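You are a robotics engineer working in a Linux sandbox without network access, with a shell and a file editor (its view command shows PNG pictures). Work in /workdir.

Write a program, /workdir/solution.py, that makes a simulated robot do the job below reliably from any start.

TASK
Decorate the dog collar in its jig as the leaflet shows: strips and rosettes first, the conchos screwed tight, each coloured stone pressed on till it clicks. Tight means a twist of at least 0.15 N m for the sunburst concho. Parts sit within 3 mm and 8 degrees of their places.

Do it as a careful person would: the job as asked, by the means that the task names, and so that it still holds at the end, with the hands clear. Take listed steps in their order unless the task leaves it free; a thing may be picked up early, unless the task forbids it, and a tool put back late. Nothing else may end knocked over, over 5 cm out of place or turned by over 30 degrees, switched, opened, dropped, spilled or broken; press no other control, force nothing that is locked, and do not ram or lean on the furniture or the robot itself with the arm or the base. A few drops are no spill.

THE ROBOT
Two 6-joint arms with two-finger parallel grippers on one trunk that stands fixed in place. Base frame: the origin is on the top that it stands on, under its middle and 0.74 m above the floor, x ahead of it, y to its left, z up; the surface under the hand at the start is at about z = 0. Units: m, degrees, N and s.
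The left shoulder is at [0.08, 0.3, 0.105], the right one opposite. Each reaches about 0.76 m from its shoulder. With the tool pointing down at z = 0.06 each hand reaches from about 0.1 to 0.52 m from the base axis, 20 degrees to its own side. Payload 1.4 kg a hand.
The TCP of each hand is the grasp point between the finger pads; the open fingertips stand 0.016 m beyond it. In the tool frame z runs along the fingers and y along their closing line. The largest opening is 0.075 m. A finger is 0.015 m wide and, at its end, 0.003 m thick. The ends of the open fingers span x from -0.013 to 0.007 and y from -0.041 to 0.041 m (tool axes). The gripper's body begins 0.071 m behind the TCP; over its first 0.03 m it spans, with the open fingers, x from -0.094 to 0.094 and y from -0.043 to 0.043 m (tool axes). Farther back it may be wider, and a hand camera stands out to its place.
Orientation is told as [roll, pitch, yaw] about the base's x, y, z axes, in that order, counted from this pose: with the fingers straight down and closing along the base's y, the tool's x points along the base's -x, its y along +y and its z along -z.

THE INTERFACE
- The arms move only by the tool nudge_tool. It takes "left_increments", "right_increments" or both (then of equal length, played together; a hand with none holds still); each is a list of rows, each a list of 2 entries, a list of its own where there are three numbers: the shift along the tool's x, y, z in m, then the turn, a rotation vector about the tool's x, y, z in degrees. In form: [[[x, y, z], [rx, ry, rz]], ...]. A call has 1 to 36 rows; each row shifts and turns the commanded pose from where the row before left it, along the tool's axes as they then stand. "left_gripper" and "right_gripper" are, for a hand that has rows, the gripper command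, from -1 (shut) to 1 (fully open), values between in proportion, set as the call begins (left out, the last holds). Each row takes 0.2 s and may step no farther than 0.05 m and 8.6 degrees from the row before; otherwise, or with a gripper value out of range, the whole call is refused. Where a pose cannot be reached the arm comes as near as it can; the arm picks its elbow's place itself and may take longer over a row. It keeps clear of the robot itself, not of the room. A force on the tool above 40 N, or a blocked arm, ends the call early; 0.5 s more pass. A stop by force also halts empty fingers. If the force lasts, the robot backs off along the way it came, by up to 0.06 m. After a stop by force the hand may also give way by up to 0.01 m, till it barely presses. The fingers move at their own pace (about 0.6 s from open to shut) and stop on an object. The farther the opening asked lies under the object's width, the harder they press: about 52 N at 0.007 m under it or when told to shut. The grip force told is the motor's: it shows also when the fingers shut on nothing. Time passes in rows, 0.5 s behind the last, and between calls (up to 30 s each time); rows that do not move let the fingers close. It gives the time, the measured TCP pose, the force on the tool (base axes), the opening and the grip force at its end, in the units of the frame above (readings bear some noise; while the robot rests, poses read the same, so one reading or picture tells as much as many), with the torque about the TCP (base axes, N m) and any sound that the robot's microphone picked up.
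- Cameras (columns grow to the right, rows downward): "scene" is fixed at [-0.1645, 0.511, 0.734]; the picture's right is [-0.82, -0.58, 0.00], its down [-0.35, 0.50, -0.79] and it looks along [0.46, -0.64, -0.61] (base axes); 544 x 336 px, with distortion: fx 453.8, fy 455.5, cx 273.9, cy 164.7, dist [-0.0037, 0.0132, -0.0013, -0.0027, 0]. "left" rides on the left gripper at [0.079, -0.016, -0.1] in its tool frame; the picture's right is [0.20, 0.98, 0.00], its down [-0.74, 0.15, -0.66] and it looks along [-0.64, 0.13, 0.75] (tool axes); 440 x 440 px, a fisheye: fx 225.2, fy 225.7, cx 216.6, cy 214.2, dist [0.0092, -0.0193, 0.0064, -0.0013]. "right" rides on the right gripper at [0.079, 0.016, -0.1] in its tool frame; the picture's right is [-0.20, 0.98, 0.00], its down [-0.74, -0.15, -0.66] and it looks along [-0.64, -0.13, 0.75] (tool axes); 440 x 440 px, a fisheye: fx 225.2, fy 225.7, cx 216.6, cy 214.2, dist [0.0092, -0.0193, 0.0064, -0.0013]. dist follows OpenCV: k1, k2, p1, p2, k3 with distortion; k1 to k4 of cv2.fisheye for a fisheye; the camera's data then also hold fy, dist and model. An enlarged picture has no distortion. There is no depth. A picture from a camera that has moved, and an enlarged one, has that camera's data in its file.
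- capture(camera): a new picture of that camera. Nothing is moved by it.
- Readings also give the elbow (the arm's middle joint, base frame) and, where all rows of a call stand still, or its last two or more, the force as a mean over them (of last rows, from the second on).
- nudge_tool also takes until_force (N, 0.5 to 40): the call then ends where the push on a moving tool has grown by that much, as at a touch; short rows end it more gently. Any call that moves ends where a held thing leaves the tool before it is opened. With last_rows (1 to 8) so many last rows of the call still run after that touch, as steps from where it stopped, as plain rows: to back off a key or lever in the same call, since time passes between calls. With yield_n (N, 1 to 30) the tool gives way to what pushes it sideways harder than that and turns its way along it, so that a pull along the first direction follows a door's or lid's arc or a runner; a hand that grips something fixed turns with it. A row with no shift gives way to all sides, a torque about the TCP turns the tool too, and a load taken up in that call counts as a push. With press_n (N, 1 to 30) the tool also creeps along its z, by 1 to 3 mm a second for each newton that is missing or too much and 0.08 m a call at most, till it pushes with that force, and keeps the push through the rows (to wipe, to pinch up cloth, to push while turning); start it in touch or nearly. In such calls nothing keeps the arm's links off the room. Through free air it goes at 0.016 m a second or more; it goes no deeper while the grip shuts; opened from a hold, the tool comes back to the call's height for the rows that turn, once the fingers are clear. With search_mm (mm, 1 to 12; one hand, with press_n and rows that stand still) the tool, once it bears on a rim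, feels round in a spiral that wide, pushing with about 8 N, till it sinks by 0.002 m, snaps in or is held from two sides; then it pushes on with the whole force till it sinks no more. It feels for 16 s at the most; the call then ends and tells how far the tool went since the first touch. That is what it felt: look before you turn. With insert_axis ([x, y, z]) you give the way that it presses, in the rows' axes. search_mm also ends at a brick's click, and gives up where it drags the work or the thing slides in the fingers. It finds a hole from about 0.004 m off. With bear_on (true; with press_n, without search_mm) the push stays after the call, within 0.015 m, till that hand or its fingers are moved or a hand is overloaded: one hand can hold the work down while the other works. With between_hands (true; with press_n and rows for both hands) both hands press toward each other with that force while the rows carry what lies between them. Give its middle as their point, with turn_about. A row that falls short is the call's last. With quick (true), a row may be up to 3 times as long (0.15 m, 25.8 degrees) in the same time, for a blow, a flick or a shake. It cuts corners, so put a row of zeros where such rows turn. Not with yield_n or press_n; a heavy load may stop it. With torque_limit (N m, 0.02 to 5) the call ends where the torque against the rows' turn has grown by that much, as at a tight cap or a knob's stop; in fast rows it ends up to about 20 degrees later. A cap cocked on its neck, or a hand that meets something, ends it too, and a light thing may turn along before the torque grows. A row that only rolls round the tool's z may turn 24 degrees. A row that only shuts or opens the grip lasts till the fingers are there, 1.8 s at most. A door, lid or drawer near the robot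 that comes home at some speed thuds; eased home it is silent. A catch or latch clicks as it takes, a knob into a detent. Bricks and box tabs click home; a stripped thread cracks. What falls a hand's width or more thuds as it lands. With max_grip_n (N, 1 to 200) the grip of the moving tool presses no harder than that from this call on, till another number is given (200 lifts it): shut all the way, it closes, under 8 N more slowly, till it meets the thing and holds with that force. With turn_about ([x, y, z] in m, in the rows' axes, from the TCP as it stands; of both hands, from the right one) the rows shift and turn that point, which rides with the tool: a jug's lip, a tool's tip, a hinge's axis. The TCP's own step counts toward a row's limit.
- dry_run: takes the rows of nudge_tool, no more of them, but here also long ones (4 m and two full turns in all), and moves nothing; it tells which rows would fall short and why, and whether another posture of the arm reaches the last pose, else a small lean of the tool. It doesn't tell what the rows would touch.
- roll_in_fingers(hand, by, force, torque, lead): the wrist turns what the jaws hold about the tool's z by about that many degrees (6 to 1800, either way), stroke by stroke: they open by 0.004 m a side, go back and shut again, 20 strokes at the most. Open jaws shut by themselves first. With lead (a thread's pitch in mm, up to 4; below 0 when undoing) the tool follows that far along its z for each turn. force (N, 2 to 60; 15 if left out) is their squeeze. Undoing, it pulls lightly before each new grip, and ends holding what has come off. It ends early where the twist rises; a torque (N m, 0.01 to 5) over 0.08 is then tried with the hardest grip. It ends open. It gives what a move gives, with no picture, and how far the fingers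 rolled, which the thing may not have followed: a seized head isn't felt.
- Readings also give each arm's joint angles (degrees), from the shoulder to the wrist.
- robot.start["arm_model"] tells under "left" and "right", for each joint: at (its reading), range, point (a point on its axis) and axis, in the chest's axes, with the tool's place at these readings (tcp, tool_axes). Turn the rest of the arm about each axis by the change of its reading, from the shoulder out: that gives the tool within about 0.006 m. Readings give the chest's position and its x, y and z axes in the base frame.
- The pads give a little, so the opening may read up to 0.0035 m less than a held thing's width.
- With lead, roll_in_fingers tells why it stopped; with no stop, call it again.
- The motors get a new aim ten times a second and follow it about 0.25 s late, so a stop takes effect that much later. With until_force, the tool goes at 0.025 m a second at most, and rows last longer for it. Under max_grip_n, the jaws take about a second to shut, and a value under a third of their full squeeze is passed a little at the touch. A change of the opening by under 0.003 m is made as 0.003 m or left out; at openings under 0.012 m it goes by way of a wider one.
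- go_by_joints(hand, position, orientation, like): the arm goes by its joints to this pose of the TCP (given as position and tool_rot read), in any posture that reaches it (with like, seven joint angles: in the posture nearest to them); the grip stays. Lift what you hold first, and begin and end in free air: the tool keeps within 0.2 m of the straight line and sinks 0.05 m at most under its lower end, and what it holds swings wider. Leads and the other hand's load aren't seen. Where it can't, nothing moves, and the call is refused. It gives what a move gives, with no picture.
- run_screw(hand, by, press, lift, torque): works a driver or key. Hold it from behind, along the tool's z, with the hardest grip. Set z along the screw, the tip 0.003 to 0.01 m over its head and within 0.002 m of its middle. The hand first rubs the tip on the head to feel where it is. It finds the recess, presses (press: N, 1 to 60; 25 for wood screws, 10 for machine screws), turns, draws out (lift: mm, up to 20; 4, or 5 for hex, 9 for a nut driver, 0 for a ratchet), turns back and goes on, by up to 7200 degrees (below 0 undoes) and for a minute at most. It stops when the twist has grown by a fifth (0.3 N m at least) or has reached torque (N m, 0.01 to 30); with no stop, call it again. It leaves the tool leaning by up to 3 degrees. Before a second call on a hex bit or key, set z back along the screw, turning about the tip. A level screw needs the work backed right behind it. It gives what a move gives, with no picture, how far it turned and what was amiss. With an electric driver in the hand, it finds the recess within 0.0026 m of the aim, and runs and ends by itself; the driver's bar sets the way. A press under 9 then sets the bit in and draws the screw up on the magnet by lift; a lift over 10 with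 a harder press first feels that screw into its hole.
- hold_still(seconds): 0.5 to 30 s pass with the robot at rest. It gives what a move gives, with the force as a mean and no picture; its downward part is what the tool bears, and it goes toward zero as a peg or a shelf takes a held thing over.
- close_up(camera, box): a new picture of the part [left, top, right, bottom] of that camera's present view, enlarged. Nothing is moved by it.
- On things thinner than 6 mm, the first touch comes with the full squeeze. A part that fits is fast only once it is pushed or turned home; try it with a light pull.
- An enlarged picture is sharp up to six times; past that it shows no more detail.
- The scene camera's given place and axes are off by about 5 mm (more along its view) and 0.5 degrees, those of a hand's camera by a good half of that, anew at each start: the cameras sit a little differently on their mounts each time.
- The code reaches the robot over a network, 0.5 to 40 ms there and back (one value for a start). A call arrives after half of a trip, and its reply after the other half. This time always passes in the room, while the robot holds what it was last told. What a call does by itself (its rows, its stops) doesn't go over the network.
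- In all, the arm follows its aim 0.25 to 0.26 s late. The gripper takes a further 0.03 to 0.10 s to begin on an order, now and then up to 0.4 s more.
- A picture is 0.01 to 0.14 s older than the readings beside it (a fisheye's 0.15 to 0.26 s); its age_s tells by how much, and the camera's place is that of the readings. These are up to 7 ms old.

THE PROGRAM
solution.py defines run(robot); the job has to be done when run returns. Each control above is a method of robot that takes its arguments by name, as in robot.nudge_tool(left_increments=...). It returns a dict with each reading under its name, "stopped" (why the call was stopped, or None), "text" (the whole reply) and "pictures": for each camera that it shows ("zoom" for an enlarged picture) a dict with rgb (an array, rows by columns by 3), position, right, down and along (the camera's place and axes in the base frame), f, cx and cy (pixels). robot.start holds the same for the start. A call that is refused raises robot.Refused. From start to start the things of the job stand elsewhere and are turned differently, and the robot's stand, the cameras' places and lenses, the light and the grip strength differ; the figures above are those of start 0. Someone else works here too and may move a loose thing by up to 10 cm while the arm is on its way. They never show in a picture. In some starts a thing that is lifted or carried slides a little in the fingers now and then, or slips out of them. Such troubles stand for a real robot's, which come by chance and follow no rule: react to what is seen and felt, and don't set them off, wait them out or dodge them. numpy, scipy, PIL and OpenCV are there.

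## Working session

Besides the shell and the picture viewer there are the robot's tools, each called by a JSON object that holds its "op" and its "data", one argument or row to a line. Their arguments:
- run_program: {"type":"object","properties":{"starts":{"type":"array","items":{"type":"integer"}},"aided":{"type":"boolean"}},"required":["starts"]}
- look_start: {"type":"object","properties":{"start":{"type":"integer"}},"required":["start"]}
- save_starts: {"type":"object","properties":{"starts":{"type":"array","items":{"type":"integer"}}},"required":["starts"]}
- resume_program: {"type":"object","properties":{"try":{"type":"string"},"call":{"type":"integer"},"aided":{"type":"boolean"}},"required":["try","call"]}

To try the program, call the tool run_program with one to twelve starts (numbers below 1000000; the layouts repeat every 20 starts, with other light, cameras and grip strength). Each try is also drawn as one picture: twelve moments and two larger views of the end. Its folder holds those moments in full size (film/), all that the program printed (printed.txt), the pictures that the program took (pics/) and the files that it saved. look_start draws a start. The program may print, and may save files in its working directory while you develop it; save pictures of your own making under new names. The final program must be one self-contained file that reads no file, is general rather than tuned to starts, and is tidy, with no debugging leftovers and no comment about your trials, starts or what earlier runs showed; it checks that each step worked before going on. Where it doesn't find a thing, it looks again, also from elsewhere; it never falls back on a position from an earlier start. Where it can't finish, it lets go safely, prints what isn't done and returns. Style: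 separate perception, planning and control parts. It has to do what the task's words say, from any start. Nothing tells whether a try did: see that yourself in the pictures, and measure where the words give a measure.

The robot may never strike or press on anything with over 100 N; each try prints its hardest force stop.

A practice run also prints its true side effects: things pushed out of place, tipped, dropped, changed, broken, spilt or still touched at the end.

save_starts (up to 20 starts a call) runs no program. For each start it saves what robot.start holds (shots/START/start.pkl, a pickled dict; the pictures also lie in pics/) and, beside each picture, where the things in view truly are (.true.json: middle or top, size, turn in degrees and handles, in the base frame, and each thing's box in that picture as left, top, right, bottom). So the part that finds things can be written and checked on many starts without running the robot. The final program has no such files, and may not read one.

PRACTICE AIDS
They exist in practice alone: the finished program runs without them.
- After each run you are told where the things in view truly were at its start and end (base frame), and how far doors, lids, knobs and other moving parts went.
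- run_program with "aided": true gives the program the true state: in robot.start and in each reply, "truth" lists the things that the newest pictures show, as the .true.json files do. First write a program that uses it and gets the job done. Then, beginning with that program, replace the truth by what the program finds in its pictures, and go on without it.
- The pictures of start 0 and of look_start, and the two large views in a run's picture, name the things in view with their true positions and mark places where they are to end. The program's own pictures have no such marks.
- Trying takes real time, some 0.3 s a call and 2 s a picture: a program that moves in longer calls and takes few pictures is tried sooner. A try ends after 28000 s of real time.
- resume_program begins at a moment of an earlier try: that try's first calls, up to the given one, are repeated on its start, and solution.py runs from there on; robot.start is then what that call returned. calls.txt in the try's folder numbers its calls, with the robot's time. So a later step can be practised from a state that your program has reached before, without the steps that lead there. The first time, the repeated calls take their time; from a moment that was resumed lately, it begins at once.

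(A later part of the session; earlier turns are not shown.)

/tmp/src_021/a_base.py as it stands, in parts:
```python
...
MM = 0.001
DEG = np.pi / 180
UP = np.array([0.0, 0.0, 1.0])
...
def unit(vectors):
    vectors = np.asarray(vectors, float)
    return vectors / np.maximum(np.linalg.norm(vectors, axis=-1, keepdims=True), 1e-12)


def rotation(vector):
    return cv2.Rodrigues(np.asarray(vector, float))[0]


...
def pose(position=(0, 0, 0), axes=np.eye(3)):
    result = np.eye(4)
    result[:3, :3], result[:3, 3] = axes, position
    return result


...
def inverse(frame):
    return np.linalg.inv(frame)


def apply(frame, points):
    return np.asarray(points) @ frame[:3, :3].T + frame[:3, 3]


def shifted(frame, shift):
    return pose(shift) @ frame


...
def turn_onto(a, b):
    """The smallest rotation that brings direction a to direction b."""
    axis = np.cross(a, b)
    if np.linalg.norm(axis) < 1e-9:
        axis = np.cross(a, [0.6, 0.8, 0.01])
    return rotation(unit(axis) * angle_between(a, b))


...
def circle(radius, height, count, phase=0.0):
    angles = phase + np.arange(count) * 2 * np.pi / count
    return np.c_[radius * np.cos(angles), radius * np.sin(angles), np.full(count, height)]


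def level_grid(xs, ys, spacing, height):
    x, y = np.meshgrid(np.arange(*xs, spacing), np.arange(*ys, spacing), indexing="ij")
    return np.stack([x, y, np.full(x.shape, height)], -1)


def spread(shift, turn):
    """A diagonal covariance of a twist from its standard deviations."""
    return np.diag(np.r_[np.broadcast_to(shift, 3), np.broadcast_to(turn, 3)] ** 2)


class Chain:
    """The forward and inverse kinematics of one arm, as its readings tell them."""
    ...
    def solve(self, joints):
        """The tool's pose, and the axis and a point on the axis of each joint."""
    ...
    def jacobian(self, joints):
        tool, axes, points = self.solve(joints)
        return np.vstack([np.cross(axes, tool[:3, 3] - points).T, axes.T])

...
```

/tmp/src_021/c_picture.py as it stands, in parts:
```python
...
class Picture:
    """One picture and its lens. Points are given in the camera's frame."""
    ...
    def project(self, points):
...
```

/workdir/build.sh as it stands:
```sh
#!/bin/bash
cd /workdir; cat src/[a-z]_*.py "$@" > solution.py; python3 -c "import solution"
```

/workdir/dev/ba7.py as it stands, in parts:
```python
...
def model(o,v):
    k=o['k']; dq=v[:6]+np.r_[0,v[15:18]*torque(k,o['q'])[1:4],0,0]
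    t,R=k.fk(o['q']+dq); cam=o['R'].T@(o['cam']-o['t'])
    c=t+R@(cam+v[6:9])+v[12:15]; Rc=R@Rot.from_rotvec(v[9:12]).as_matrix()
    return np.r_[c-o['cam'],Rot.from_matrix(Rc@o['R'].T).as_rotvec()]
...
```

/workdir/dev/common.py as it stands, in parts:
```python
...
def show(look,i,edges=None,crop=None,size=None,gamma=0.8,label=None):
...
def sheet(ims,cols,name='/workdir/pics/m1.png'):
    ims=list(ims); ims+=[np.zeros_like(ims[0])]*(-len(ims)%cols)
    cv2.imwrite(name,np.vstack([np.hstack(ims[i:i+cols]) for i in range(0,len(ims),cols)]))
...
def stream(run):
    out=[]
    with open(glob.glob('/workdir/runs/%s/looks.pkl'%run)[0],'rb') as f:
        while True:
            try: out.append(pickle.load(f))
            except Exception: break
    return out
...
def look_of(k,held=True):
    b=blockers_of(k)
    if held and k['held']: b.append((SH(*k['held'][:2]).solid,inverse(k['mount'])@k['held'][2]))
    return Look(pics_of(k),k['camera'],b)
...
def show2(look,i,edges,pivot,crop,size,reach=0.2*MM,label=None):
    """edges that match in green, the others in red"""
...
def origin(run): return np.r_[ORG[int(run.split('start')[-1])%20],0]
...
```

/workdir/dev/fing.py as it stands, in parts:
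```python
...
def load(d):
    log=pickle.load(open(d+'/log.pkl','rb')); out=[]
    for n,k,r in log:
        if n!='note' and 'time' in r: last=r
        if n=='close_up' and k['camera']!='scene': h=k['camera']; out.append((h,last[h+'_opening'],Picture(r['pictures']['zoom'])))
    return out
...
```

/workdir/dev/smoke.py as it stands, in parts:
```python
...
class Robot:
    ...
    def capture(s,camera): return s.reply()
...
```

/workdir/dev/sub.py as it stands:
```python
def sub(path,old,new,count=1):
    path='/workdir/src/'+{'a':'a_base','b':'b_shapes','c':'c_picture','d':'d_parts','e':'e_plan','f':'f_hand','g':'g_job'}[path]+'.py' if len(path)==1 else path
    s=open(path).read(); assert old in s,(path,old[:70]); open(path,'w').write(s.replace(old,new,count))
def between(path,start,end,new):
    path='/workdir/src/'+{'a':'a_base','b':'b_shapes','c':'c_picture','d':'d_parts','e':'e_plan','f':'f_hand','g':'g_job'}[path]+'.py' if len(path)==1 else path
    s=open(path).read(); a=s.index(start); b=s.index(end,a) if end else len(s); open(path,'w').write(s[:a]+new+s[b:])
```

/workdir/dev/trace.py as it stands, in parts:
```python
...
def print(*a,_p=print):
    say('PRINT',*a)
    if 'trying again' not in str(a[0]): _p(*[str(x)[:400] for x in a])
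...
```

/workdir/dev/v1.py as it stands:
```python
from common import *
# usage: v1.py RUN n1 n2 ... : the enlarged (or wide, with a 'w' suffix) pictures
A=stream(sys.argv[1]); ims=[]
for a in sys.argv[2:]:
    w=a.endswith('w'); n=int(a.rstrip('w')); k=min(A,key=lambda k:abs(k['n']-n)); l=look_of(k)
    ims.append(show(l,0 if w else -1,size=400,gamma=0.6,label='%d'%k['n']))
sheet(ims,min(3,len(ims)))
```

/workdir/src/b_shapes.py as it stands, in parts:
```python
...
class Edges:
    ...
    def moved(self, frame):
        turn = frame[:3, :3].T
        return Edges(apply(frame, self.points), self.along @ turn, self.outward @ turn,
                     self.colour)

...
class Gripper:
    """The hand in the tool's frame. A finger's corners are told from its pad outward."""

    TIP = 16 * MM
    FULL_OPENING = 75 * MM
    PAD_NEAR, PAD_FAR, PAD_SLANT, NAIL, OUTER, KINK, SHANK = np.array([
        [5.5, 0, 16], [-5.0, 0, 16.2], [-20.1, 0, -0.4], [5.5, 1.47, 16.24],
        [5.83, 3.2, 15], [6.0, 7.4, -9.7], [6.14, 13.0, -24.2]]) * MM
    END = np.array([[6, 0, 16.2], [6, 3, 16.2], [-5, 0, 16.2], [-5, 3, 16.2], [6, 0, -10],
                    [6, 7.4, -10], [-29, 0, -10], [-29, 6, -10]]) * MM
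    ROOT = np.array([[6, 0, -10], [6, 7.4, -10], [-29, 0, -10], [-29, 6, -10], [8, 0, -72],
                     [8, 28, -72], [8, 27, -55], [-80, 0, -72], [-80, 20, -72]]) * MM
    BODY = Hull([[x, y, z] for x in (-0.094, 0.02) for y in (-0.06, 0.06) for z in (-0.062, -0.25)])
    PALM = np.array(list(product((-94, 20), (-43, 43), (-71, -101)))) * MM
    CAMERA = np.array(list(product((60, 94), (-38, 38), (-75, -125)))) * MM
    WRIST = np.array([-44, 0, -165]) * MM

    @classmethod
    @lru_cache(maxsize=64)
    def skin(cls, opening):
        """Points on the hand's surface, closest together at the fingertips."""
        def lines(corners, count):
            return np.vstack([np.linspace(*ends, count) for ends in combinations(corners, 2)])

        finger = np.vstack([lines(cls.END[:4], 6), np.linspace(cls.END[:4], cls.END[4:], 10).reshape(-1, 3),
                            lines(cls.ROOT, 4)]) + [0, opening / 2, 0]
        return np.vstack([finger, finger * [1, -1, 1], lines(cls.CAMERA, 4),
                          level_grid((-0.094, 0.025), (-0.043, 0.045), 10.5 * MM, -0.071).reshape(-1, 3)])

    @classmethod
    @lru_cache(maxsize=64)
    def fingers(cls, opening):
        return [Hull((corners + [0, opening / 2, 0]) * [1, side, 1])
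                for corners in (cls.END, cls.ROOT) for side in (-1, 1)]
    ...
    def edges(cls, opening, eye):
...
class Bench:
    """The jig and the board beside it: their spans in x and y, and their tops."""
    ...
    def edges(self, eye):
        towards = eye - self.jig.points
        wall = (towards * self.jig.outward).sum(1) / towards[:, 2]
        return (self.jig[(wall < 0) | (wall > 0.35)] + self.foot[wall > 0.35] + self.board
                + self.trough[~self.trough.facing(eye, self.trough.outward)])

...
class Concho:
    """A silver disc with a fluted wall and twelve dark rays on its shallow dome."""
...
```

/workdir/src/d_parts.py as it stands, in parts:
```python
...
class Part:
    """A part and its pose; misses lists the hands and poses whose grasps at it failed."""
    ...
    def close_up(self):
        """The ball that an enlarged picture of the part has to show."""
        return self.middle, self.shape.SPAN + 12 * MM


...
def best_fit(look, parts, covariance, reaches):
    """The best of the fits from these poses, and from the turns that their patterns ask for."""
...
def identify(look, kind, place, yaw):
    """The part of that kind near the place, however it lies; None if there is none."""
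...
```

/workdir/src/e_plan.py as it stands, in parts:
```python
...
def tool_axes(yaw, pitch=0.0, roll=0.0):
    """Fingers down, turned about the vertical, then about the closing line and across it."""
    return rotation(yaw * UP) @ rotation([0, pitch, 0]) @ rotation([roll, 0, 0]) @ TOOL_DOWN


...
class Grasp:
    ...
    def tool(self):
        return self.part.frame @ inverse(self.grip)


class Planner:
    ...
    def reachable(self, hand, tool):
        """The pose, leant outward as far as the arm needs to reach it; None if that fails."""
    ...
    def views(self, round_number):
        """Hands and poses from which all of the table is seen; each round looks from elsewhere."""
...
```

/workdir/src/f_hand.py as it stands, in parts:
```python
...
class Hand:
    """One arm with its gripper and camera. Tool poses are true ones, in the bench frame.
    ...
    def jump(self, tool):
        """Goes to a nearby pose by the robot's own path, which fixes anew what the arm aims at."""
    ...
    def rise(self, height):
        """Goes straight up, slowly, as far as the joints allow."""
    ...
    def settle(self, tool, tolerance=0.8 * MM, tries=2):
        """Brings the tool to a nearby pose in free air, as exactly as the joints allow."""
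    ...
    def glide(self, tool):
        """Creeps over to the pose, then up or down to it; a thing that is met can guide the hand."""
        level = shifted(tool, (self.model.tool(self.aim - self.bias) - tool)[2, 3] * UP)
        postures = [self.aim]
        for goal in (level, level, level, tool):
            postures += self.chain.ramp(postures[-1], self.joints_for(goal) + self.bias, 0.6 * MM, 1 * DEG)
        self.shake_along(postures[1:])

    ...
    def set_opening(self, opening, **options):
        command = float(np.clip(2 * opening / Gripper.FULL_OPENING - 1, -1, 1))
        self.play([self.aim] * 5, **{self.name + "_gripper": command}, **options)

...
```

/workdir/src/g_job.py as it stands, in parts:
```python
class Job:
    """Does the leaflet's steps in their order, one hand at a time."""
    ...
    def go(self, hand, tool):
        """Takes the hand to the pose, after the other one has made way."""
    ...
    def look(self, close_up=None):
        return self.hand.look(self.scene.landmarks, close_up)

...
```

View /workdir/pics/m1.png

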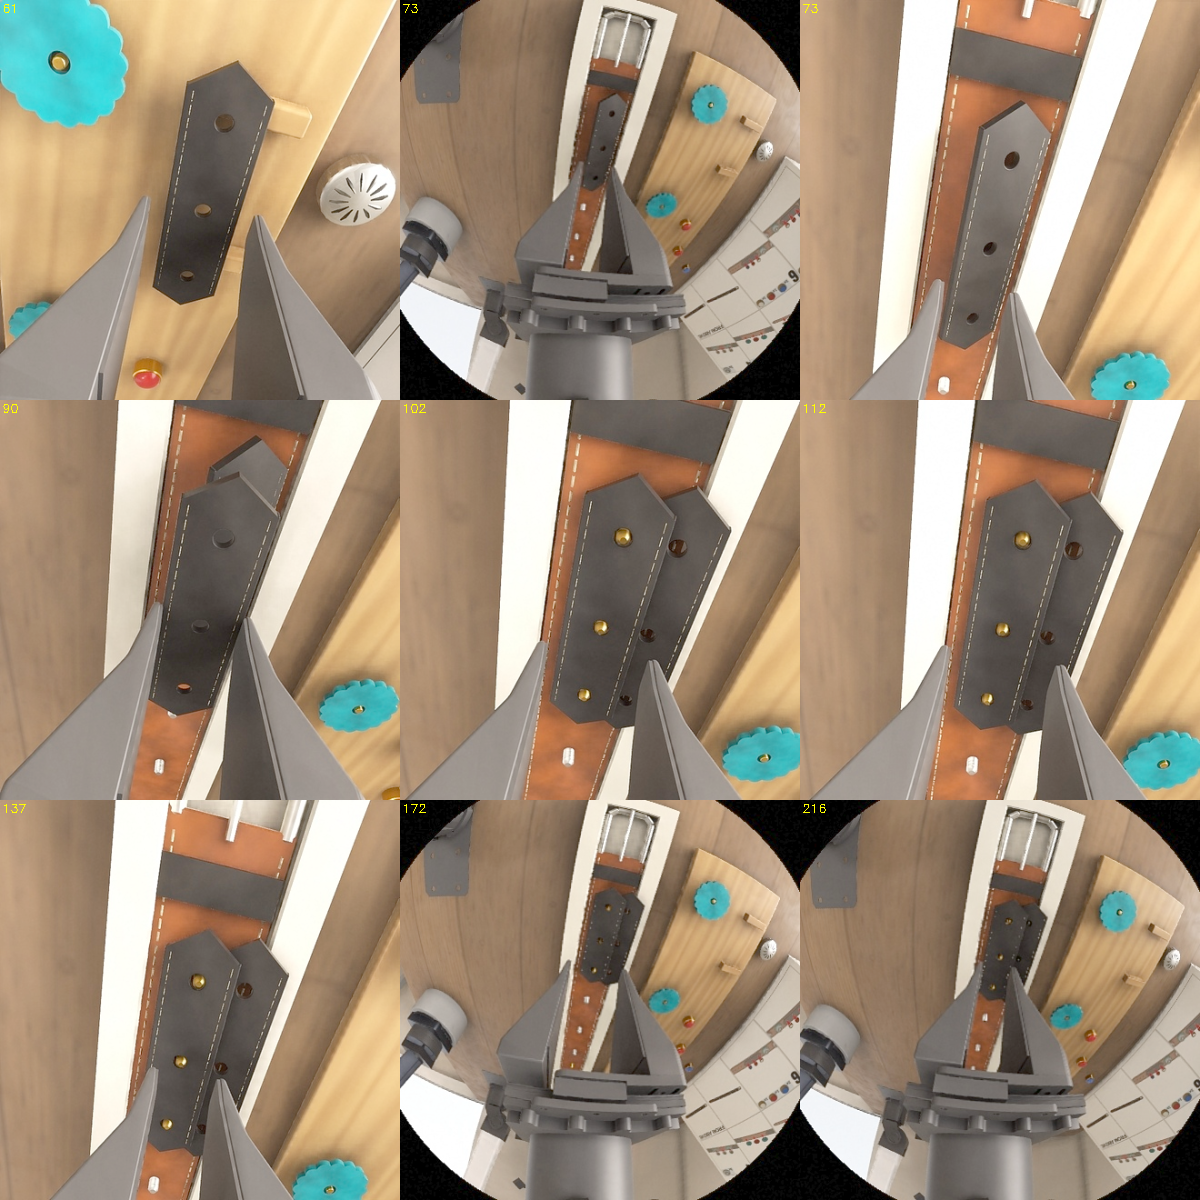

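```bash
cd /workdir/dev && awk '$1>=448 && $1<=530' ../runs/024_start87/verbose.txt | grep -v -E "  look|PRINT|collar|settle|STOPPED|discover stone.*None" | cut -c1-140; python3 v1.py 024_start87 466 470 474 484 490 495; python3 - <<'E'
from common import *
A=stream('024_start87'); o=origin('024_start87'); last=None
for k in A:
    if 450<k['n']<520:
        s=[((np.array(t['centre'])-o)/MM).round().tolist()+[t.get('tilt')] for t in k['truth'] if 'concho' in t['name'] and abs(t['centre'][2]-0.022)>0.0005]
        if s!=last: print(k['n'],s); last=s
E
```

```text
448   travel r 3 [  46.7 -343.9   44.0] [0 0 0] err [ 0.2 -0.6  2.7]
451   refresh True silver concho [  46.8 -344.1    0.0] t0
451 GRASP concho -0.054 ('right', 'silver concho [  46.8 -344.1    0.0] t0', '[  46.7 -344.1   19.0] [0 0 0]', 0.037, 0.7) 0.5s
454   refresh True silver concho [  46.8 -344.2    0.0] t0
456   glide [ 0.5 -0.4  0.6 -0.0 -0.2 -0.1] F [ 0.5  0.1 -0.1] q [-3, 4, 3, -3, 5, -4] [-6, -17, -9, 2, -7, 3]
458   shut 25 0.0259 24.2
460 TROUBLE the right hand was stopped: stopped in row 13 (right hand): the held thing left the tool; the commanded pose is now the measured
464   JUMP r [ 0.1 -0.1 -2.8]
466   discover concho [  82.3 -299.9] silver concho [  82.8 -299.6   11.1] t179 0.60
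468 GRASP concho -0.054 ('right', 'silver concho [  82.8 -299.6   11.1] t179', '[  73.6 -304.9   18.2] [ 30 -44   0]', 0.037, 41.9) 0.5s
469   travel r 3 [  73.6 -304.9   43.2] [ 30 -44   0] err [ 0.1 -1.1  2.6]
472   discover concho [  82.7 -299.6] silver concho [  83.5 -299.4   11.0] t180 0.50
472   refresh True silver concho [  83.5 -299.4   11.0] t180
473 GRASP concho -0.054 ('right', 'silver concho [  83.5 -299.4   11.0] t180', '[  74.4 -304.7   18.2] [ 30 -44   0]', 0.037, 41.8) 0.4s
476   discover concho [  83.5 -299.4] silver concho [  84.9 -299.2   11.0] t179 0.54
476   refresh True silver concho [  84.9 -299.2   11.0] t179
478   glide [ 0.2 -0.7  0.2 -0.1 -0.1 -0.1] F [ 0.5 -0.2 -0.3] q [-4, 12, 7, -2, 9, -5] [-7, -14, -9, 0, -3, 1]
480   shut 25 0.0259 24.1
481 REST [ 103.0 -294.3   24.3] [74 44  0] 0.7757624101543958 1.6s
482   travel r 3 [ 103.0 -294.3   39.3] [74 44  0] err [-0.0  1.1  2.2]
484 TROUBLE the concho isn't in the fingers as it was
486   glide [ 2.6  0.5 15.7 -0.8 -1.1  0.7] F [-2.1  2.3  8.4] q [49, -176, -92, 258, 122, 59] [-7, -14, -9, 0, -3, 1]
487   glide [ 2.8  0.4 17.8 -1.1 -1.3  0.8] F [-2.0  2.6  9.4] q [58, -198, -100, 296, 148, 75] [-7, -14, -9, 0, -3, 1]
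489   glide [ 1.8  0.7  0.9  0.1 -0.5  0.0] F [0.5 0.5 1.2] q [10, 2, -22, -1, 18, 11] [-7, -14, -9, 0, -3, 1]
493   discover concho [ 101.9 -304.2] None 0.19
493   refresh False silver concho [ 103.3 -298.9   28.9] t91
494 GRASP concho -0.054 None 0.5s
495   travel r 3 [ 105.0 -230.0  150.0] [ 0 -3  0] err [-1.0 -0.7 -0.4]
497   discover concho [  97.6 -305.7] None 0.20
497 GRASP concho -0.054 None 0.3s
498   travel r 3 [  10.0 -195.0  150.0] [ 0 -3  0] err [4.9 1.8 0.1]
500   discover concho [ 100.4 -307.2] None 0.22
501 GRASP concho -0.054 None 0.3s
502   travel r 3 [ 105.0 -120.0  150.0] [ 0 -3  0] err [ 0.3 -1.6  0.6]
504   discover concho [  95.8 -311.2] None 0.23
504 GRASP concho -0.054 None 0.2s
505   travel r 3 [105.0 -10.0 150.0] [ 0 -5  2] err [ 0.9 -0.4  1.7]
506 GRASP concho -0.054 None 0.3s
507   travel r 3 [ 10.0 -35.0 150.0] [ 0 -3  0] err [ 0.9  1.0 -1.2]
508 GRASP concho -0.054 None 0.2s
509   travel r 3 [  64.0 -352.0  140.0] [0 0 0] err [-5.4  0.3  0.6]
510   travel l 3 [ 10.0 125.0 150.0] [ 0 -3  0] err [-2.3  1.3 -4.3]
511 GRASP concho -0.054 None 0.2s
512   travel l 3 [105.0 100.0 150.0] [ 0 -3  0] err [-1.7 -1.1 -1.9]
514 GRASP concho -0.054 None 0.3s
515   travel l 3 [105.0 210.0 150.0] [ 0 -3  0] err [ 1.0  1.1 -2.5]
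516 GRASP concho -0.054 None 0.3s
517   travel l 3 [105.0 320.0 150.0] [ 0 -3  0] err [ 0.9  0.7 -1.4]
519 GRASP concho -0.054 None 0.7s
520   travel l 3 [ 10.0 285.0 150.0] [-60  -1   3] err [ 3.9 -0.9  0.2]
521 GRASP concho -0.054 None 0.2s
522   travel l 4 [ 55.0 205.0 150.0] [ 0 -3  0] err [ 0.4  0.5 -2.0]
523 GRASP concho -0.054 None 0.2s
524   travel l 3 [150.0 240.0 150.0] [ 0 -3  0] err [-0.6  0.5 -0.5]
525 GRASP concho -0.054 None 0.2s
526   travel l 3 [150.0 130.0 150.0] [ 0 -3  0] err [-0.4  0.7 -0.6]
527 GRASP concho -0.054 None 0.3s
528   travel l 3 [150.0  20.0 150.0] [ 0 -5 -2] err [ 1.3  1.4 -0.0]
529 GRASP concho -0.054 None 0.3s
530   travel l 3 [ 55.0  45.0 150.0] [ 0 -3  0] err [ 2.2  0.6 -5.5]
451 [[46.0, -344.0, 5.0, 0]]
465 [[83.0, -300.0, 5.0, 180]]
484 [[99.0, -304.0, 27.0, 93]]
493 [[97.0, -303.0, 13.0, 90]]
```

View /workdir/pics/m1.png

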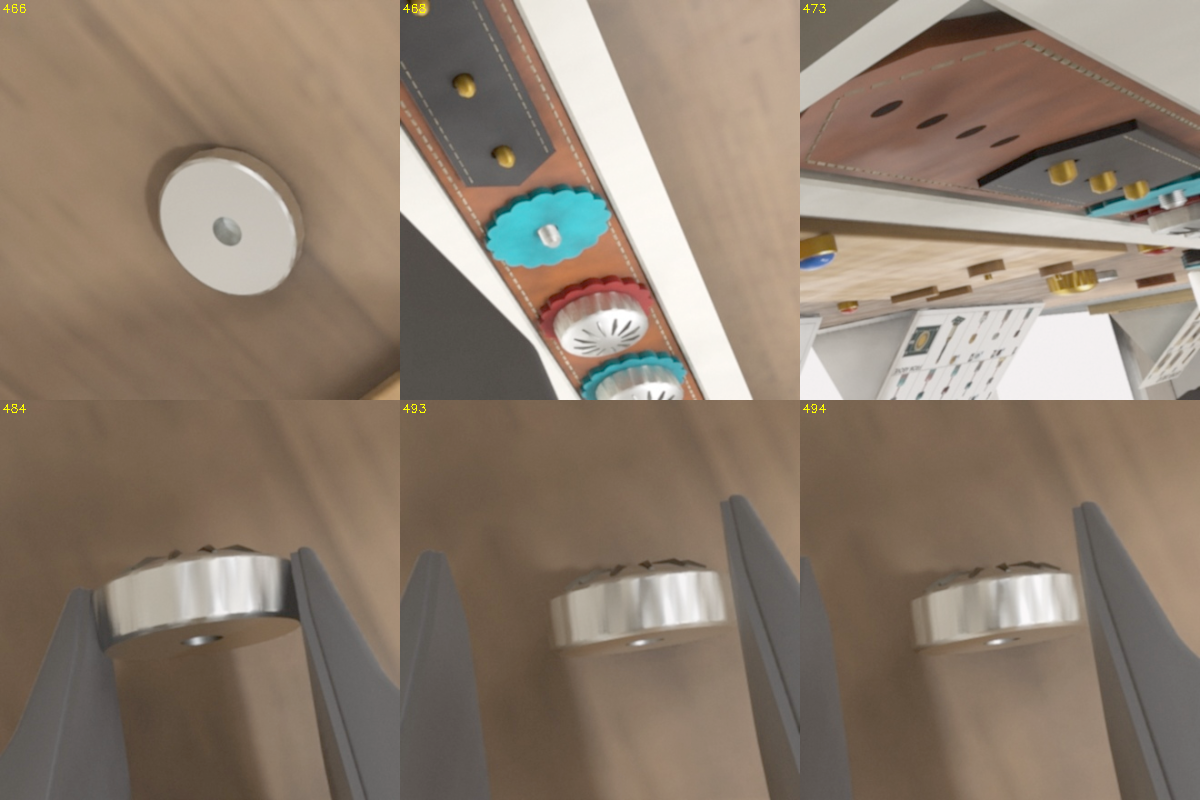

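```bash
cd /workdir/dev && python3 - <<'E'
from common import *
A=stream('024_start87'); ims=[]
for n in (484,493):
    k=min(A,key=lambda k:abs(k['n']-n)); l=look_of(k); tool=k['camera']@inverse(k['mount'])
    print(k['n'],tool[:3,3]/MM,k['q']/DEG)
    ims.append(show(l,0,Bench().edges(l.eye),size=600,gamma=0.6))
sheet(ims,2)
E
awk '$1>=480 && $1<=493' ../runs/024_start87/verbose.txt | grep "  look"; grep -E "^48[2-9]" ../runs/024_start87/calls.txt | cut -c1-200
```

```text
484 [ 102.87 -291.79   39.29] [ 27.15  29.25 109.73  75.77 118.74 -35.56]
493 [ 102.68 -294.04   61.69] [ 26.98  27.17 107.91  80.66 119.48 -36.46]
484   look r [-0.1  1.4 -2.2 -0.3 -0.7 -0.2] 0.98
493   look r [-0.6  0.6 -0.0  0.0 -0.2 -0.0] 0.98
482 1110.0 s nudge_tool
483 1110.0 s capture
484 1110.0 s close_up
485 1118.9 s nudge_tool
486 1122.8 s nudge_tool
487 1130.0 s nudge_tool
488 1137.7 s nudge_tool
489 1142.7 s nudge_tool
```

View /workdir/pics/m1.png

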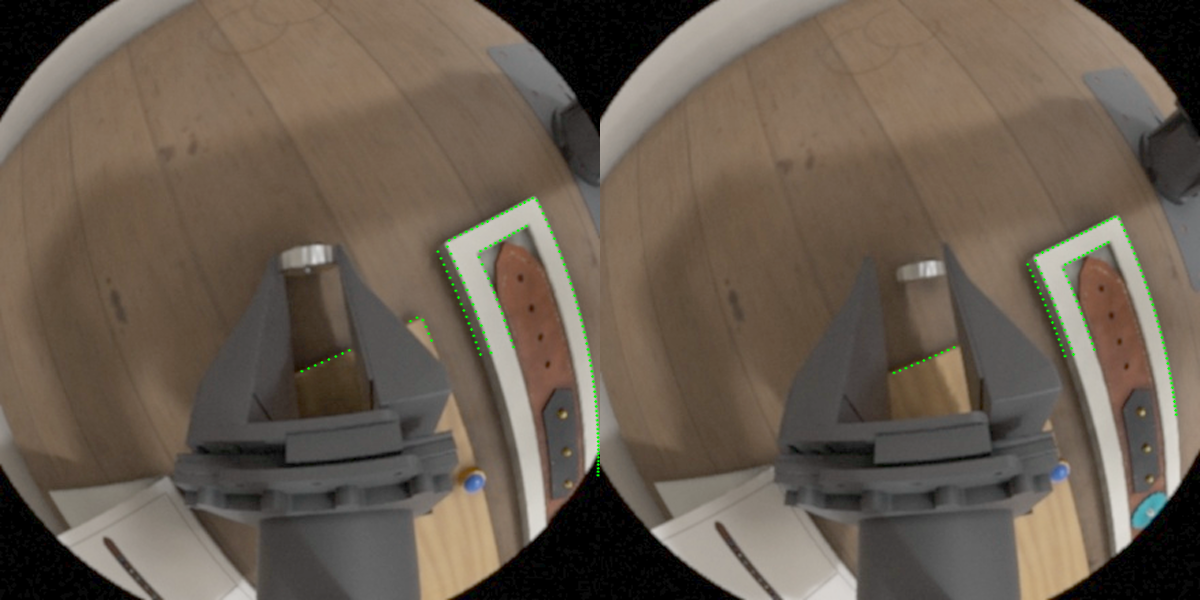

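```bash
cd /workdir/dev && python3 - <<'E'
from common import *
st=pickle.load(open('/workdir/shots/7/start.pkl','rb')); ch=Chain(st,'right')
A=stream('024_start87'); k=min(A,key=lambda k:abs(k['n']-484)); q=k['q']; tool=k['camera']@inverse(k['mount'])
J=ch.jacobian(q)
for dq in ([49,-176,-92,258,122,59],[58,-198,-100,296,148,75]):
    w=np.linalg.solve(J.T,Hand.STIFFNESS*np.array(dq)/100*DEG); F,T=w[:3],w[3:]
    p=np.cross(F,T)/(F@F); print(F,T,p/MM, 'tool',tool[:3,:3].T@p/MM, tool[:3,:3].T@unit(F))
print(tool[:3,:3])
E
grep -n -i -E "wrist|palm|body" ../runs/024_start87/printed.txt | head
```

```text
[-1.25  1.84  8.61] [ 0.77 -0.57  0.25] [68.4  87.49 -8.83] tool [-81.68 -40.87 -63.8 ] [ 0.55  0.18 -0.82]
[-1.67  2.09  9.66] [ 0.84 -0.68  0.32] [72.21 85.81 -6.11] tool [-79.46 -45.04 -65.37] [ 0.55  0.21 -0.81]
[[-0.21 -0.96 -0.18]
 [-0.7   0.28 -0.66]
 [ 0.68 -0.01 -0.73]]
```

```bash
cd /workdir && cat > dev/t15.py <<'E'

def _work(j):
    hand=j.hands[0]; P=j.planner
    with suppress(Trouble): hand.jump(shifted(hand.tool,[-0.03,0,0]))
    for h,v in list(P.views(0)):
        if h is hand and v[1,3]<-0.1: j.go(hand,v); j.look()
    hand.set_opening(0.027)
    for pitch,x in ((0,.11),(30,.09),(37,.09),(44,.09),(50,.09),(-37,.15),(-44,.15),(-50,.15)):
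        T=pose([x,-0.385,0.05],tool_axes(0,pitch*DEG))
        try:
            j.go(hand,T); hand.settle(T); j.look()
            low=apply(T,Gripper.skin(0.027))[:,2].min(); goal=shifted(T,-(low+0.004)*UP)
            hand.glide(goal); t=hand.tool
            w=np.linalg.solve(hand.chain.jacobian(hand.joints).T,Hand.STIFFNESS*(hand.joints-hand.aim)); F,Q=w[:3],w[3:]
            p=np.cross(F,Q)/(F@F); p=p-F*(p[2]+t[2,3])/F[2]
            j.look(); t=hand.tool; pts=apply(t,Gripper.skin(0.027))
            print(pitch,'z %.1f model low %.1f tip %.1f'%(t[2,3]/MM,pts[:,2].min()/MM,apply(t,Gripper.END[:4])[:,2].min()/MM),F,t[:3,:3].T@p/MM)
            hand.rise(0.03)
        except Exception as e: print(pitch,repr(e)[:100])
    T=pose([0.10,0.0,0.10],tool_axes(35*DEG,0,35*DEG)); j.go(hand,P.reachable(hand,T)); j.look()
    for yaw in (35,-145,-55):
        try:
            T=pose([0.10,0.0,0.10],tool_axes(yaw*DEG)); j.go(hand,T); j.look()
            pic=Picture(j.robot.capture(camera='scene')['pictures']['scene']); c=inverse(pic.stated_pose)@inverse(hand.model.base)@hand.tool
            u=pic.project(apply(c,[-0.02,0,-0.06])); r=j.robot.close_up(camera='scene',box=[u[0]-70,u[1]-70,u[0]+70,u[1]+70])
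            _pickle.dump((r['pictures']['zoom'],inverse(hand.model.base)@hand.tool),open('g%d.pkl'%yaw,'wb'))
        except Exception as e: print(yaw,repr(e)[:100])
Job.work=_work
E
./build.sh dev/trace.py dev/t15.py
```

```text
(no output)
```

{"op": "run_program", "data": {
  "starts": [7],
  "aided": true
}}

```text
start 7: the program ran to its end; ended at 202 s after 71 calls; force stops 1, the hardest at 40 N; side effects: none; picture: runs/025_start7/film.png
truly, at the start (base frame, m): leather overlay strip middle [0.335, 0.165, 0.018], turned -90.0 degrees; leather overlay strip middle [0.335, -0.073, 0.01], turned -92.0 degrees; leather rosette middle [0.275, 0.075, 0.018], turned -90.0 degrees; leather rosette middle [0.275, -0.215, 0.018], turned -90.0 degrees; leather rosette middle [0.275, 0.195, 0.018], turned -90.0 degrees; sunburst concho middle [0.256, -0.046, 0.013], turned 176.0 degrees; sunburst concho middle [0.236, -0.344, 0.005], turned -37.0 degrees; stone stud middle [0.399, -0.227, 0.006], turned 16.0 degrees; stone stud middle [0.393, 0.158, 0.006], turned 1.0 degrees; stone stud middle [0.378, -0.102, 0.006], turned 158.0 degrees; stone stud middle [0.401, 0.047, 0.006], turned -50.0 degrees; stone stud middle [0.243, 0.263, 0.006], turned 116.0 degrees; stone stud middle [0.256, -0.15, 0.014], turned -147.0 degrees; knurled pommel nut middle [0.315, 0.405, 0.011], turned 90.0 degrees; steel butt ring middle [0.32, 0.48, 0.005], turned -90.0 degrees; leather handle ring middle [0.24, 0.425, 0.007], turned -90.0 degrees
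truly, at the end (base frame, m): leather overlay strip middle [0.335, 0.165, 0.018], turned -90.0 degrees; leather overlay strip middle [0.335, -0.073, 0.01], turned -92.0 degrees; leather rosette middle [0.275, 0.075, 0.018], turned -90.0 degrees; leather rosette middle [0.275, -0.215, 0.018], turned -90.0 degrees; leather rosette middle [0.275, 0.195, 0.018], turned -90.0 degrees; sunburst concho middle [0.256, -0.046, 0.013], turned 176.0 degrees; sunburst concho middle [0.236, -0.344, 0.005], turned -37.0 degrees; stone stud middle [0.399, -0.227, 0.006], turned 16.0 degrees; stone stud middle [0.393, 0.158, 0.006], turned 1.0 degrees; stone stud middle [0.378, -0.102, 0.006], turned 158.0 degrees; stone stud middle [0.401, 0.047, 0.006], turned -50.0 degrees; stone stud middle [0.243, 0.263, 0.006], turned 116.0 degrees; stone stud middle [0.256, -0.15, 0.014], turned -147.0 degrees; knurled pommel nut middle [0.315, 0.405, 0.011], turned 90.0 degrees; steel butt ring middle [0.32, 0.48, 0.005], turned -90.0 degrees; leather handle ring middle [0.24, 0.425, 0.007], turned -90.0 degrees
0 z 19.6 model low 3.2 tip 3.3 [ 0.1 -0.2  5.2] [ 2.8  8.0 19.5]
30 z 22.6 model low 5.9 tip 6.1 [ 2.1 -0.4  4.3] [ 1.7  6.3 26.3]
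37 Trouble("the right hand can't reach a pose")
44 Trouble("the right hand can't reach a pose")
50 Trouble("the right hand can't reach a pose")
-37 z 19.9 model low 3.3 tip 3.4 [-5.4  3.6  7.7] [-22.8 -88.7  43.5]
-44 Trouble('the right hand was stopped: stopped in row 19 (right hand): the force on the tool passed it
-50 z 19.1 model low -4.1 tip 4.0 [ 2.1 -0.3 -1.0] [-205.2  -50.5  271.5]
-145 Trouble("the right hand didn't get to its goal")
Not done: the black strip +128 mm from the middle; the black strip -128 mm from the middle; the teal rosette +54 mm from the middle; the red rosette +0 mm from the middle; the teal rosette -54 mm from the middle; the silver concho +54 mm from the middle; the silver concho +0 mm from the middle; the silver concho -54 mm from the middle; the blue stone +160 mm from the middle; the red stone +128 mm 
calls 71 sim 201.7 real 138
```

```bash
cd /workdir && awk '$1>=10' runs/025_start7/verbose.txt | cut -c1-200 | head -60; ls runs/025_start7
```

```text
11   settle [-0.9  1.1 -0.3  0.2  0.3  0.2] F [-0.7 -0.3  0.4] q [15, 6, 14, 9, -9, -10] [-6, -3, -10, 2, 5, 6]
12   look r [ 0.3 -1.0  0.4  0.2  0.1 -0.3] 1.00
15   glide [-0.5 -1.2  7.4 -0.4 -0.1 -0.1] F [ 0.8 -0.2  6.1] q [-3, -86, -67, 145, 28, -5] [-6, -3, -10, 2, 5, 6]
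16   look r FAIL
16 PRINT 0 z 19.6 model low 3.2 tip 3.3 [ 0.1 -0.2  5.2] [ 2.8  8.0 19.5]
18   travel r 3 [  90.0 -385.0   50.0] [ 0 30  0] err [-0.2  1.0  5.0]
19   settle [-0.2  0.2 -0.2 -0.0  0.1 -0.0] F [-1.1  0.5  0.4] q [9, 9, 14, -1, -1, 1] [-7, -6, -12, 2, 3, 3]
20   look r [ 2.1  0.3 -0.9 -0.5 -0.2 -0.0] 0.98
23   glide [-1.1 -1.4  9.3 -0.5  0.4  0.1] F [ 1.6 -0.4  4.1] q [3, -76, -63, 185, 52, 12] [-7, -6, -12, 2, 3, 3]
24   look r [-0.2  0.2  0.8 -0.3  0.1  0.2] 0.99
24 PRINT 30 z 22.6 model low 5.9 tip 6.1 [ 2.1 -0.4  4.3] [ 1.7  6.3 26.3]
26   travel r 1 [  90.0 -385.0   50.0] [-1 31 -2] err [-1.1 -0.2 -5.7]
26 TROUBLE the right hand can't reach a pose
26 PRINT 37 Trouble("the right hand can't reach a pose")
27   travel r 1 [  90.0 -385.0   50.0] [-3 33 -5] err [ 0.6 -1.0 -0.5]
27 TROUBLE the right hand can't reach a pose
27 PRINT 44 Trouble("the right hand can't reach a pose")
28   travel r 1 [  90.0 -385.0   50.0] [-5 33 -7] err [ 0.9 -0.3 -0.2]
28 TROUBLE the right hand can't reach a pose
28 PRINT 50 Trouble("the right hand can't reach a pose")
29   travel r 3 [ 150.0 -385.0   50.0] [  0 -37   0] err [ 0.3 -0.3  3.5]
31   settle [ 0.1 -0.4  0.2 -0.0  0.1 -0.1] F [ 0.3 -1.2 -0.5] q [-4, 9, -9, 13, -1, 1] [4, -4, 0, -5, 9, 2]
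32   look r FAIL
35   glide [ 0.7 -0.4  7.3 -0.5 -0.6 -0.4] F [-3.0  2.0  8.7] q [18, -139, -46, 111, 46, 37] [4, -4, 0, -5, 9, 2]
36   look r FAIL
36 PRINT -37 z 19.9 model low 3.3 tip 3.4 [-5.4  3.6  7.7] [-22.8 -88.7  43.5]
38   travel r 1 [ 150.0 -385.0   50.0] [  0 -44   0] err [ 0.4 -0.4 -1.3]
39   settle [ 0.0  0.7 -0.2 -0.1 -0.1  0.1] F [-0.8 -0.1 -0.7] q [12, -5, 15, -10, -3, -3] [-3, 0, -6, 1, 7, 3]
40   look r FAIL
42 STOPPED stopped in row 19 (right hand): the force on the tool passed its limit at 40 N (the readings are from after the stop); the commanded pose is now the measured one time: 141.2
left_position: [0.3977, 0.294, 0.1259]
left_tool_rot: [-0.7, 0.5, 0.1]
left_force: [0.0, -0.7, -0.5]
left_ft_torque: [0.01, 0.01, -0.03]
left_opening: 0.075
left_gripper_force: 0.0
left_joint angles: [0.6, 25.2, 0.0, 73.6, 81.7, 89.3, 0.7]
left_elbow: [0.1921, 0.2989, 0.3441]
right_posit
42 TROUBLE the right hand was stopped: stopped in row 19 (right hand): the force on the tool passed its limit at 40 N (the readings are from after the stop); the commanded pose is now the measured one
42 PRINT -44 Trouble('the right hand was stopped: stopped in row 19 (right hand): the force on the tool passed it
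43   travel r 1 [ 150.0 -385.0   50.0] [  0 -50   0] err [ 3.5 -1.1  1.1]
45   settle [ 0.1  0.3 -1.0  0.1  0.2 -0.1] F [ 0.4 -0.8 -0.5] q [20, 29, 3, -17, 19, 16] [-11, -14, -5, 15, -8, -6]
46   look r FAIL
49   glide [-0.6 -0.7 -0.7 -0.1  0.3 -0.1] F [-0.6  1.3  0.0] q [8, 26, -6, 12, 31, -6] [-11, -14, -5, 15, -8, -6]
50   look r FAIL
50 PRINT -50 z 19.1 model low -4.1 tip 4.0 [ 2.1 -0.3 -1.0] [-205.2  -50.5  271.5]
52   travel r 3 [100.0   0.0 100.0] [35  0 35] err [ 1.4 -1.8 -0.6]
53   look r [ 3.7 -2.9 -2.3 -0.2 -0.1 -0.1] 0.94
54   travel r 3 [100.0   0.0 100.0] [35  0  0] err [1.3 0.1 1.5]
55   look r [-0.8  2.6  1.7  0.2  0.0  0.0] 0.93
57 TROUBLE the right hand didn't get to its goal
57 PRINT -145 Trouble("the right hand didn't get to its goal")
58   travel r 3 [100.0   0.0 100.0] [-55   0   0] err [-1.6  1.7 -4.3]
59   look r [-6.1  1.0  0.9  0.1  0.3  0.3] 0.89
64   JUMP r [-0.2  0.3 -1.5]
65   look r [-0.5 -0.5 -2.4 -0.1 -0.1  0.0] 0.92
66   discover strip [142.6 -86.4] black strip [144.1 -73.3   8.0] t0 0.85
67   discover rosette [86.3 75.2] teal rosette [84.0 74.1 16.0] t0 0.83
68   discover concho [ 63.2 -46.5] silver concho [ 65.3 -46.1   8.0] t0 0.75
calls.txt
film
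film.png
g-55.pkl
g35.pkl
looks.pkl
pics
printed.txt
solution.py
verbose.txt
```

View /workdir/runs/025_start7/film.png

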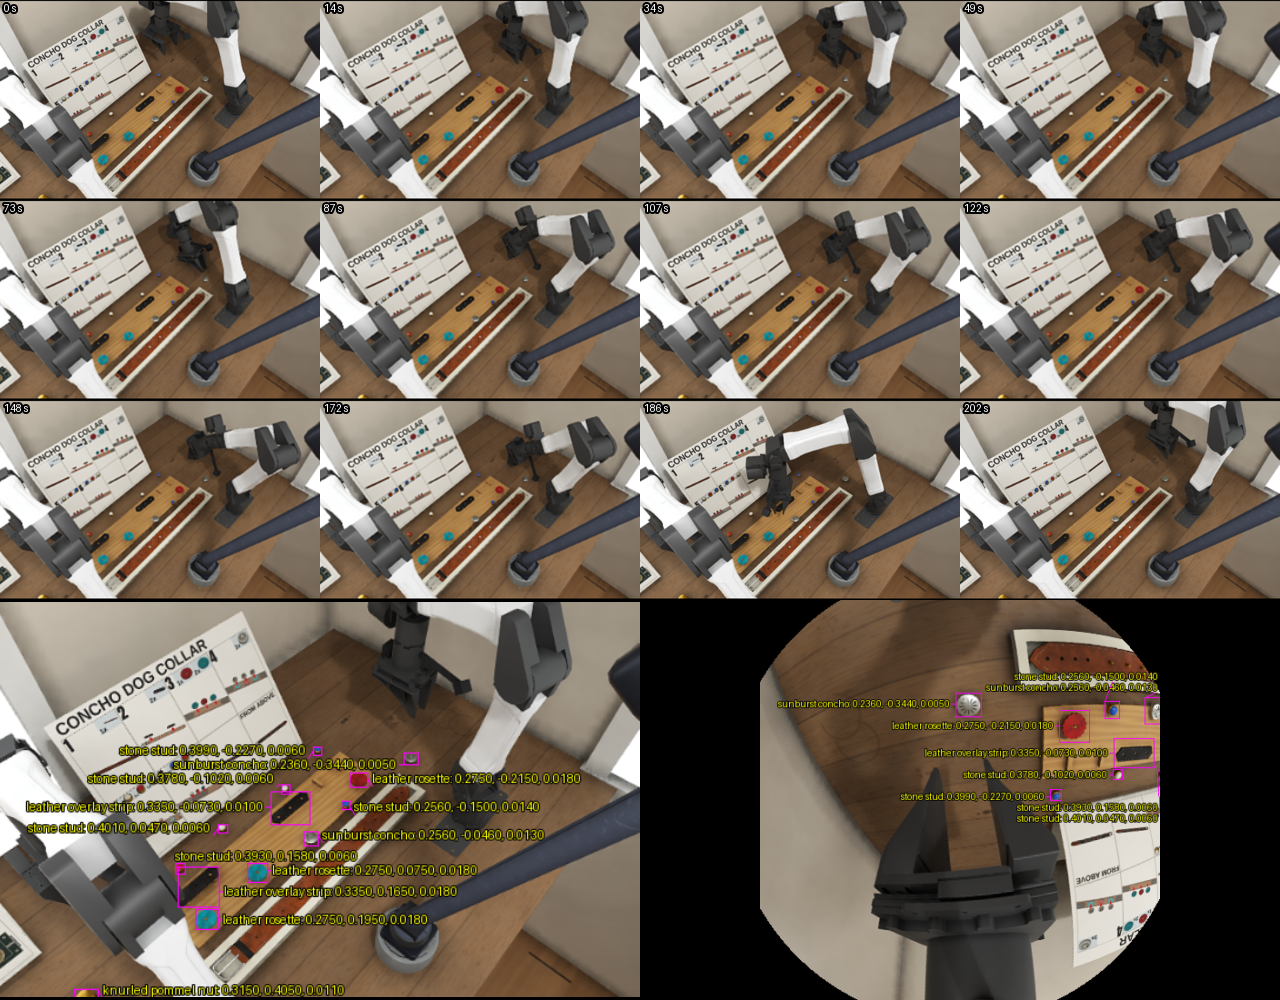

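```bash
cd /workdir/dev && cat > g1.py <<'E'
from common import *
ims=[]
for y in (35,-55):
    d,T=pickle.load(open(f'/workdir/runs/025_start7/g{y}.pkl','rb')); p=Picture(d); c=inverse(p.stated_pose)@T
    im=(255*(np.clip(p.rgb[:,:,::-1],0,255)/255)**0.45).astype(np.uint8); s=700/im.shape[1]; im=cv2.resize(im,None,fx=s,fy=s,interpolation=cv2.INTER_CUBIC)
    for u in p.project(apply(c,Gripper.skin(0.027))): cv2.circle(im,tuple(np.round(u*s).astype(int)),1,(0,255,0),-1)
    for u in p.project(apply(c,Gripper.PALM)): cv2.circle(im,tuple(np.round(u*s).astype(int)),3,(0,0,255),-1)
    ims.append(im)
sheet(ims,2)
E
python3 g1.py
```

```text
(no output)
```

View /workdir/pics/m1.png

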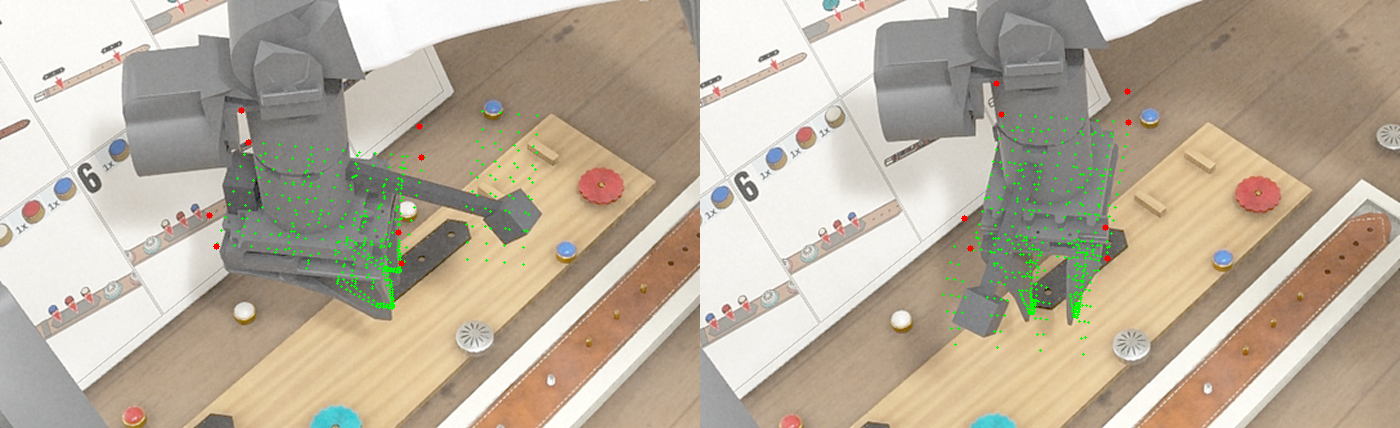

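```bash
cd /workdir/dev && python3 - <<'E'
from sub import *
sub('b','''    ROOT = np.array([[6, 0, -10], [6, 7.4, -10], [-29, 0, -10], [-29, 6, -10], [8, 0, -72],
                     [8, 28, -72], [8, 27, -55], [-80, 0, -72], [-80, 20, -72]]) * MM
''','''    ROOT = np.array([[6, 0, -10], [6, 7.4, -10], [-29, 0, -10], [-29, 6, -10], [8, 0, -57],
                     [8, 28, -55], [-90, 0, -57], [-90, 28, -57]]) * MM
''')
between('b','        def lines(corners, count):','    @classmethod\n    @lru_cache(maxsize=64)\n    def fingers','''        def lines(corners, count):
            return np.vstack([np.linspace(*ends, count) for ends in combinations(corners, 2)])

        def sides(corners, count):
            return np.linspace(lines(corners[:4], 3), lines(corners[4:], 3), count).reshape(-1, 3)

        finger = np.vstack([lines(cls.END[:4], 6), sides(cls.END, 10), sides(cls.ROOT, 12)])
        finger = np.unique(finger.round(5), axis=0) + [0, opening / 2, 0]
        return np.vstack([finger, finger * [1, -1, 1], lines(cls.CAMERA, 4),
                          level_grid((-0.094, 0.025), (-0.043, 0.045), 10.5 * MM, -0.071).reshape(-1, 3)])

''')
E
cat > k4.py <<'E'
from common import *
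# on-edge conchos: fit from the truth
def truth_concho(k,o,near):
    t=min((t for t in k['truth'] if 'concho' in t['name']),key=lambda t:np.linalg.norm(np.array(t['centre'])[:2]-o[:2]-near)); return t
cases=[('024_start87',n,(.097,-.303)) for n in (484,493,497,500,504)]
ims=[]
for run,n,near in cases:
    A=stream(run); k=min((k for k in A if len(k['pics'])>1),key=lambda k:abs(k['n']-n)); l=look_of(k,False); o=origin(run); t=truth_concho(k,o,np.array(near))
    c=np.array(t['centre'])-o; ax=rotation(74*DEG*UP)@np.array([-1,0,0]); sh=Concho()
    best=None
    for yaw in range(-20,21,10):
        F=pose(c,rotation(yaw*DEG*UP)@turn_onto(UP,ax))@pose(-sh.HEIGHT/2*UP)
        p,fit=best_fit(l,[Part(sh,F)],spread(2*MM,5*DEG),(3,2,1,.6,.4))
        if best is None or fit.score>best[1].score: best=p,fit
    p,fit=best; e=sh.edges(apply(inverse(p.frame),l.eye)).moved(p.frame)
    q=identify(l,'concho',c*[1,1,0]+[0,0,.012],0)
    print(k['n'],c/MM,p.middle/MM,p.tilt/DEG,fit.support,fit.in_view,'id',q and (q.middle/MM,q.tilt/DEG),identify.fit.score)
    ims.append(show2(l,-1,e,p.middle,(p.middle,0.02),400,0.4*MM,'%d'%k['n']))
sheet(ims,3)
E
python3 k4.py; python3 -c "
from common import *
print(len(Gripper.skin(0.03)))"; sed -n '/def find_edges/,/^@dataclass/p' ../src/c_picture.py
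```

```text
484 [  99. -304.   27.] [  98.05 -302.76   26.54] 87.37494549077941 0.23943661971830985 71 id (array([ 101.41, -306.2 ,    2.95]), 92.54183824237512) 0.4793388429752066
493 [  97. -303.   13.] [  96.52 -303.03   11.55] 89.23949876099582 0.36585365853658536 82 id None 0.2808988764044944
497 [  97. -303.   13.] [  98.12 -303.24   12.92] 87.01279384667362 0.32558139534883723 86 id None 0.2982456140350877
500 [  97. -303.   13.] [  97.27 -303.34   12.95] 83.60355356931454 0.3225806451612903 93 id (array([  99.05, -301.77,   11.53]), 108.59694496870924) 0.47572815533980584
504 [  97. -303.   13.] [  96.69 -302.89   14.91] 89.64988912423719 0.6804123711340206 97 id (array([  96.37, -302.16,   15.78]), 89.32828761056139) 0.5677966101694916
686
    def find_edges(self, pixels, normals, colours, reach):
        """Seeks along each normal for a fall of its colour: the offset and the steepness."""
        step, rim = 0.5, 6
        offsets = step * np.arange(-np.ceil(reach / step) - rim, np.ceil(reach / step) + rim + 1)
        lines = pixels[:, None] + offsets[:, None] * normals[:, None]
        aside = normals[:, None, ::-1] * [1.2, -1.2]
        profile = sum(self.sample(lines + side * aside) for side in (-1, 0, 1)) / 3
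        fall = -gaussian_filter1d((profile * colours[:, None]).sum(-1), max(1.6, reach / 5),
                                  axis=1, order=1)[:, rim - 1:1 - rim] / step
        offsets = offsets[rim:-rim]
        before, here, after = fall[:, :-2], fall[:, 1:-1], fall[:, 2:]
        peaks = np.where((here >= before) & (here > after), np.maximum(here, 0), 0)
        best = (np.sqrt(peaks) * np.exp(-0.5 * (offsets / reach) ** 2)).argmax(1)
        at = np.arange(len(best)), best
        curvature = np.minimum(before[at] - 2 * here[at] + after[at], -1e-6)
        fine = np.clip(0.5 * (before[at] - after[at]) / curvature, -1, 1)
        return offsets[best] + step * fine, peaks[at]


@dataclass
```

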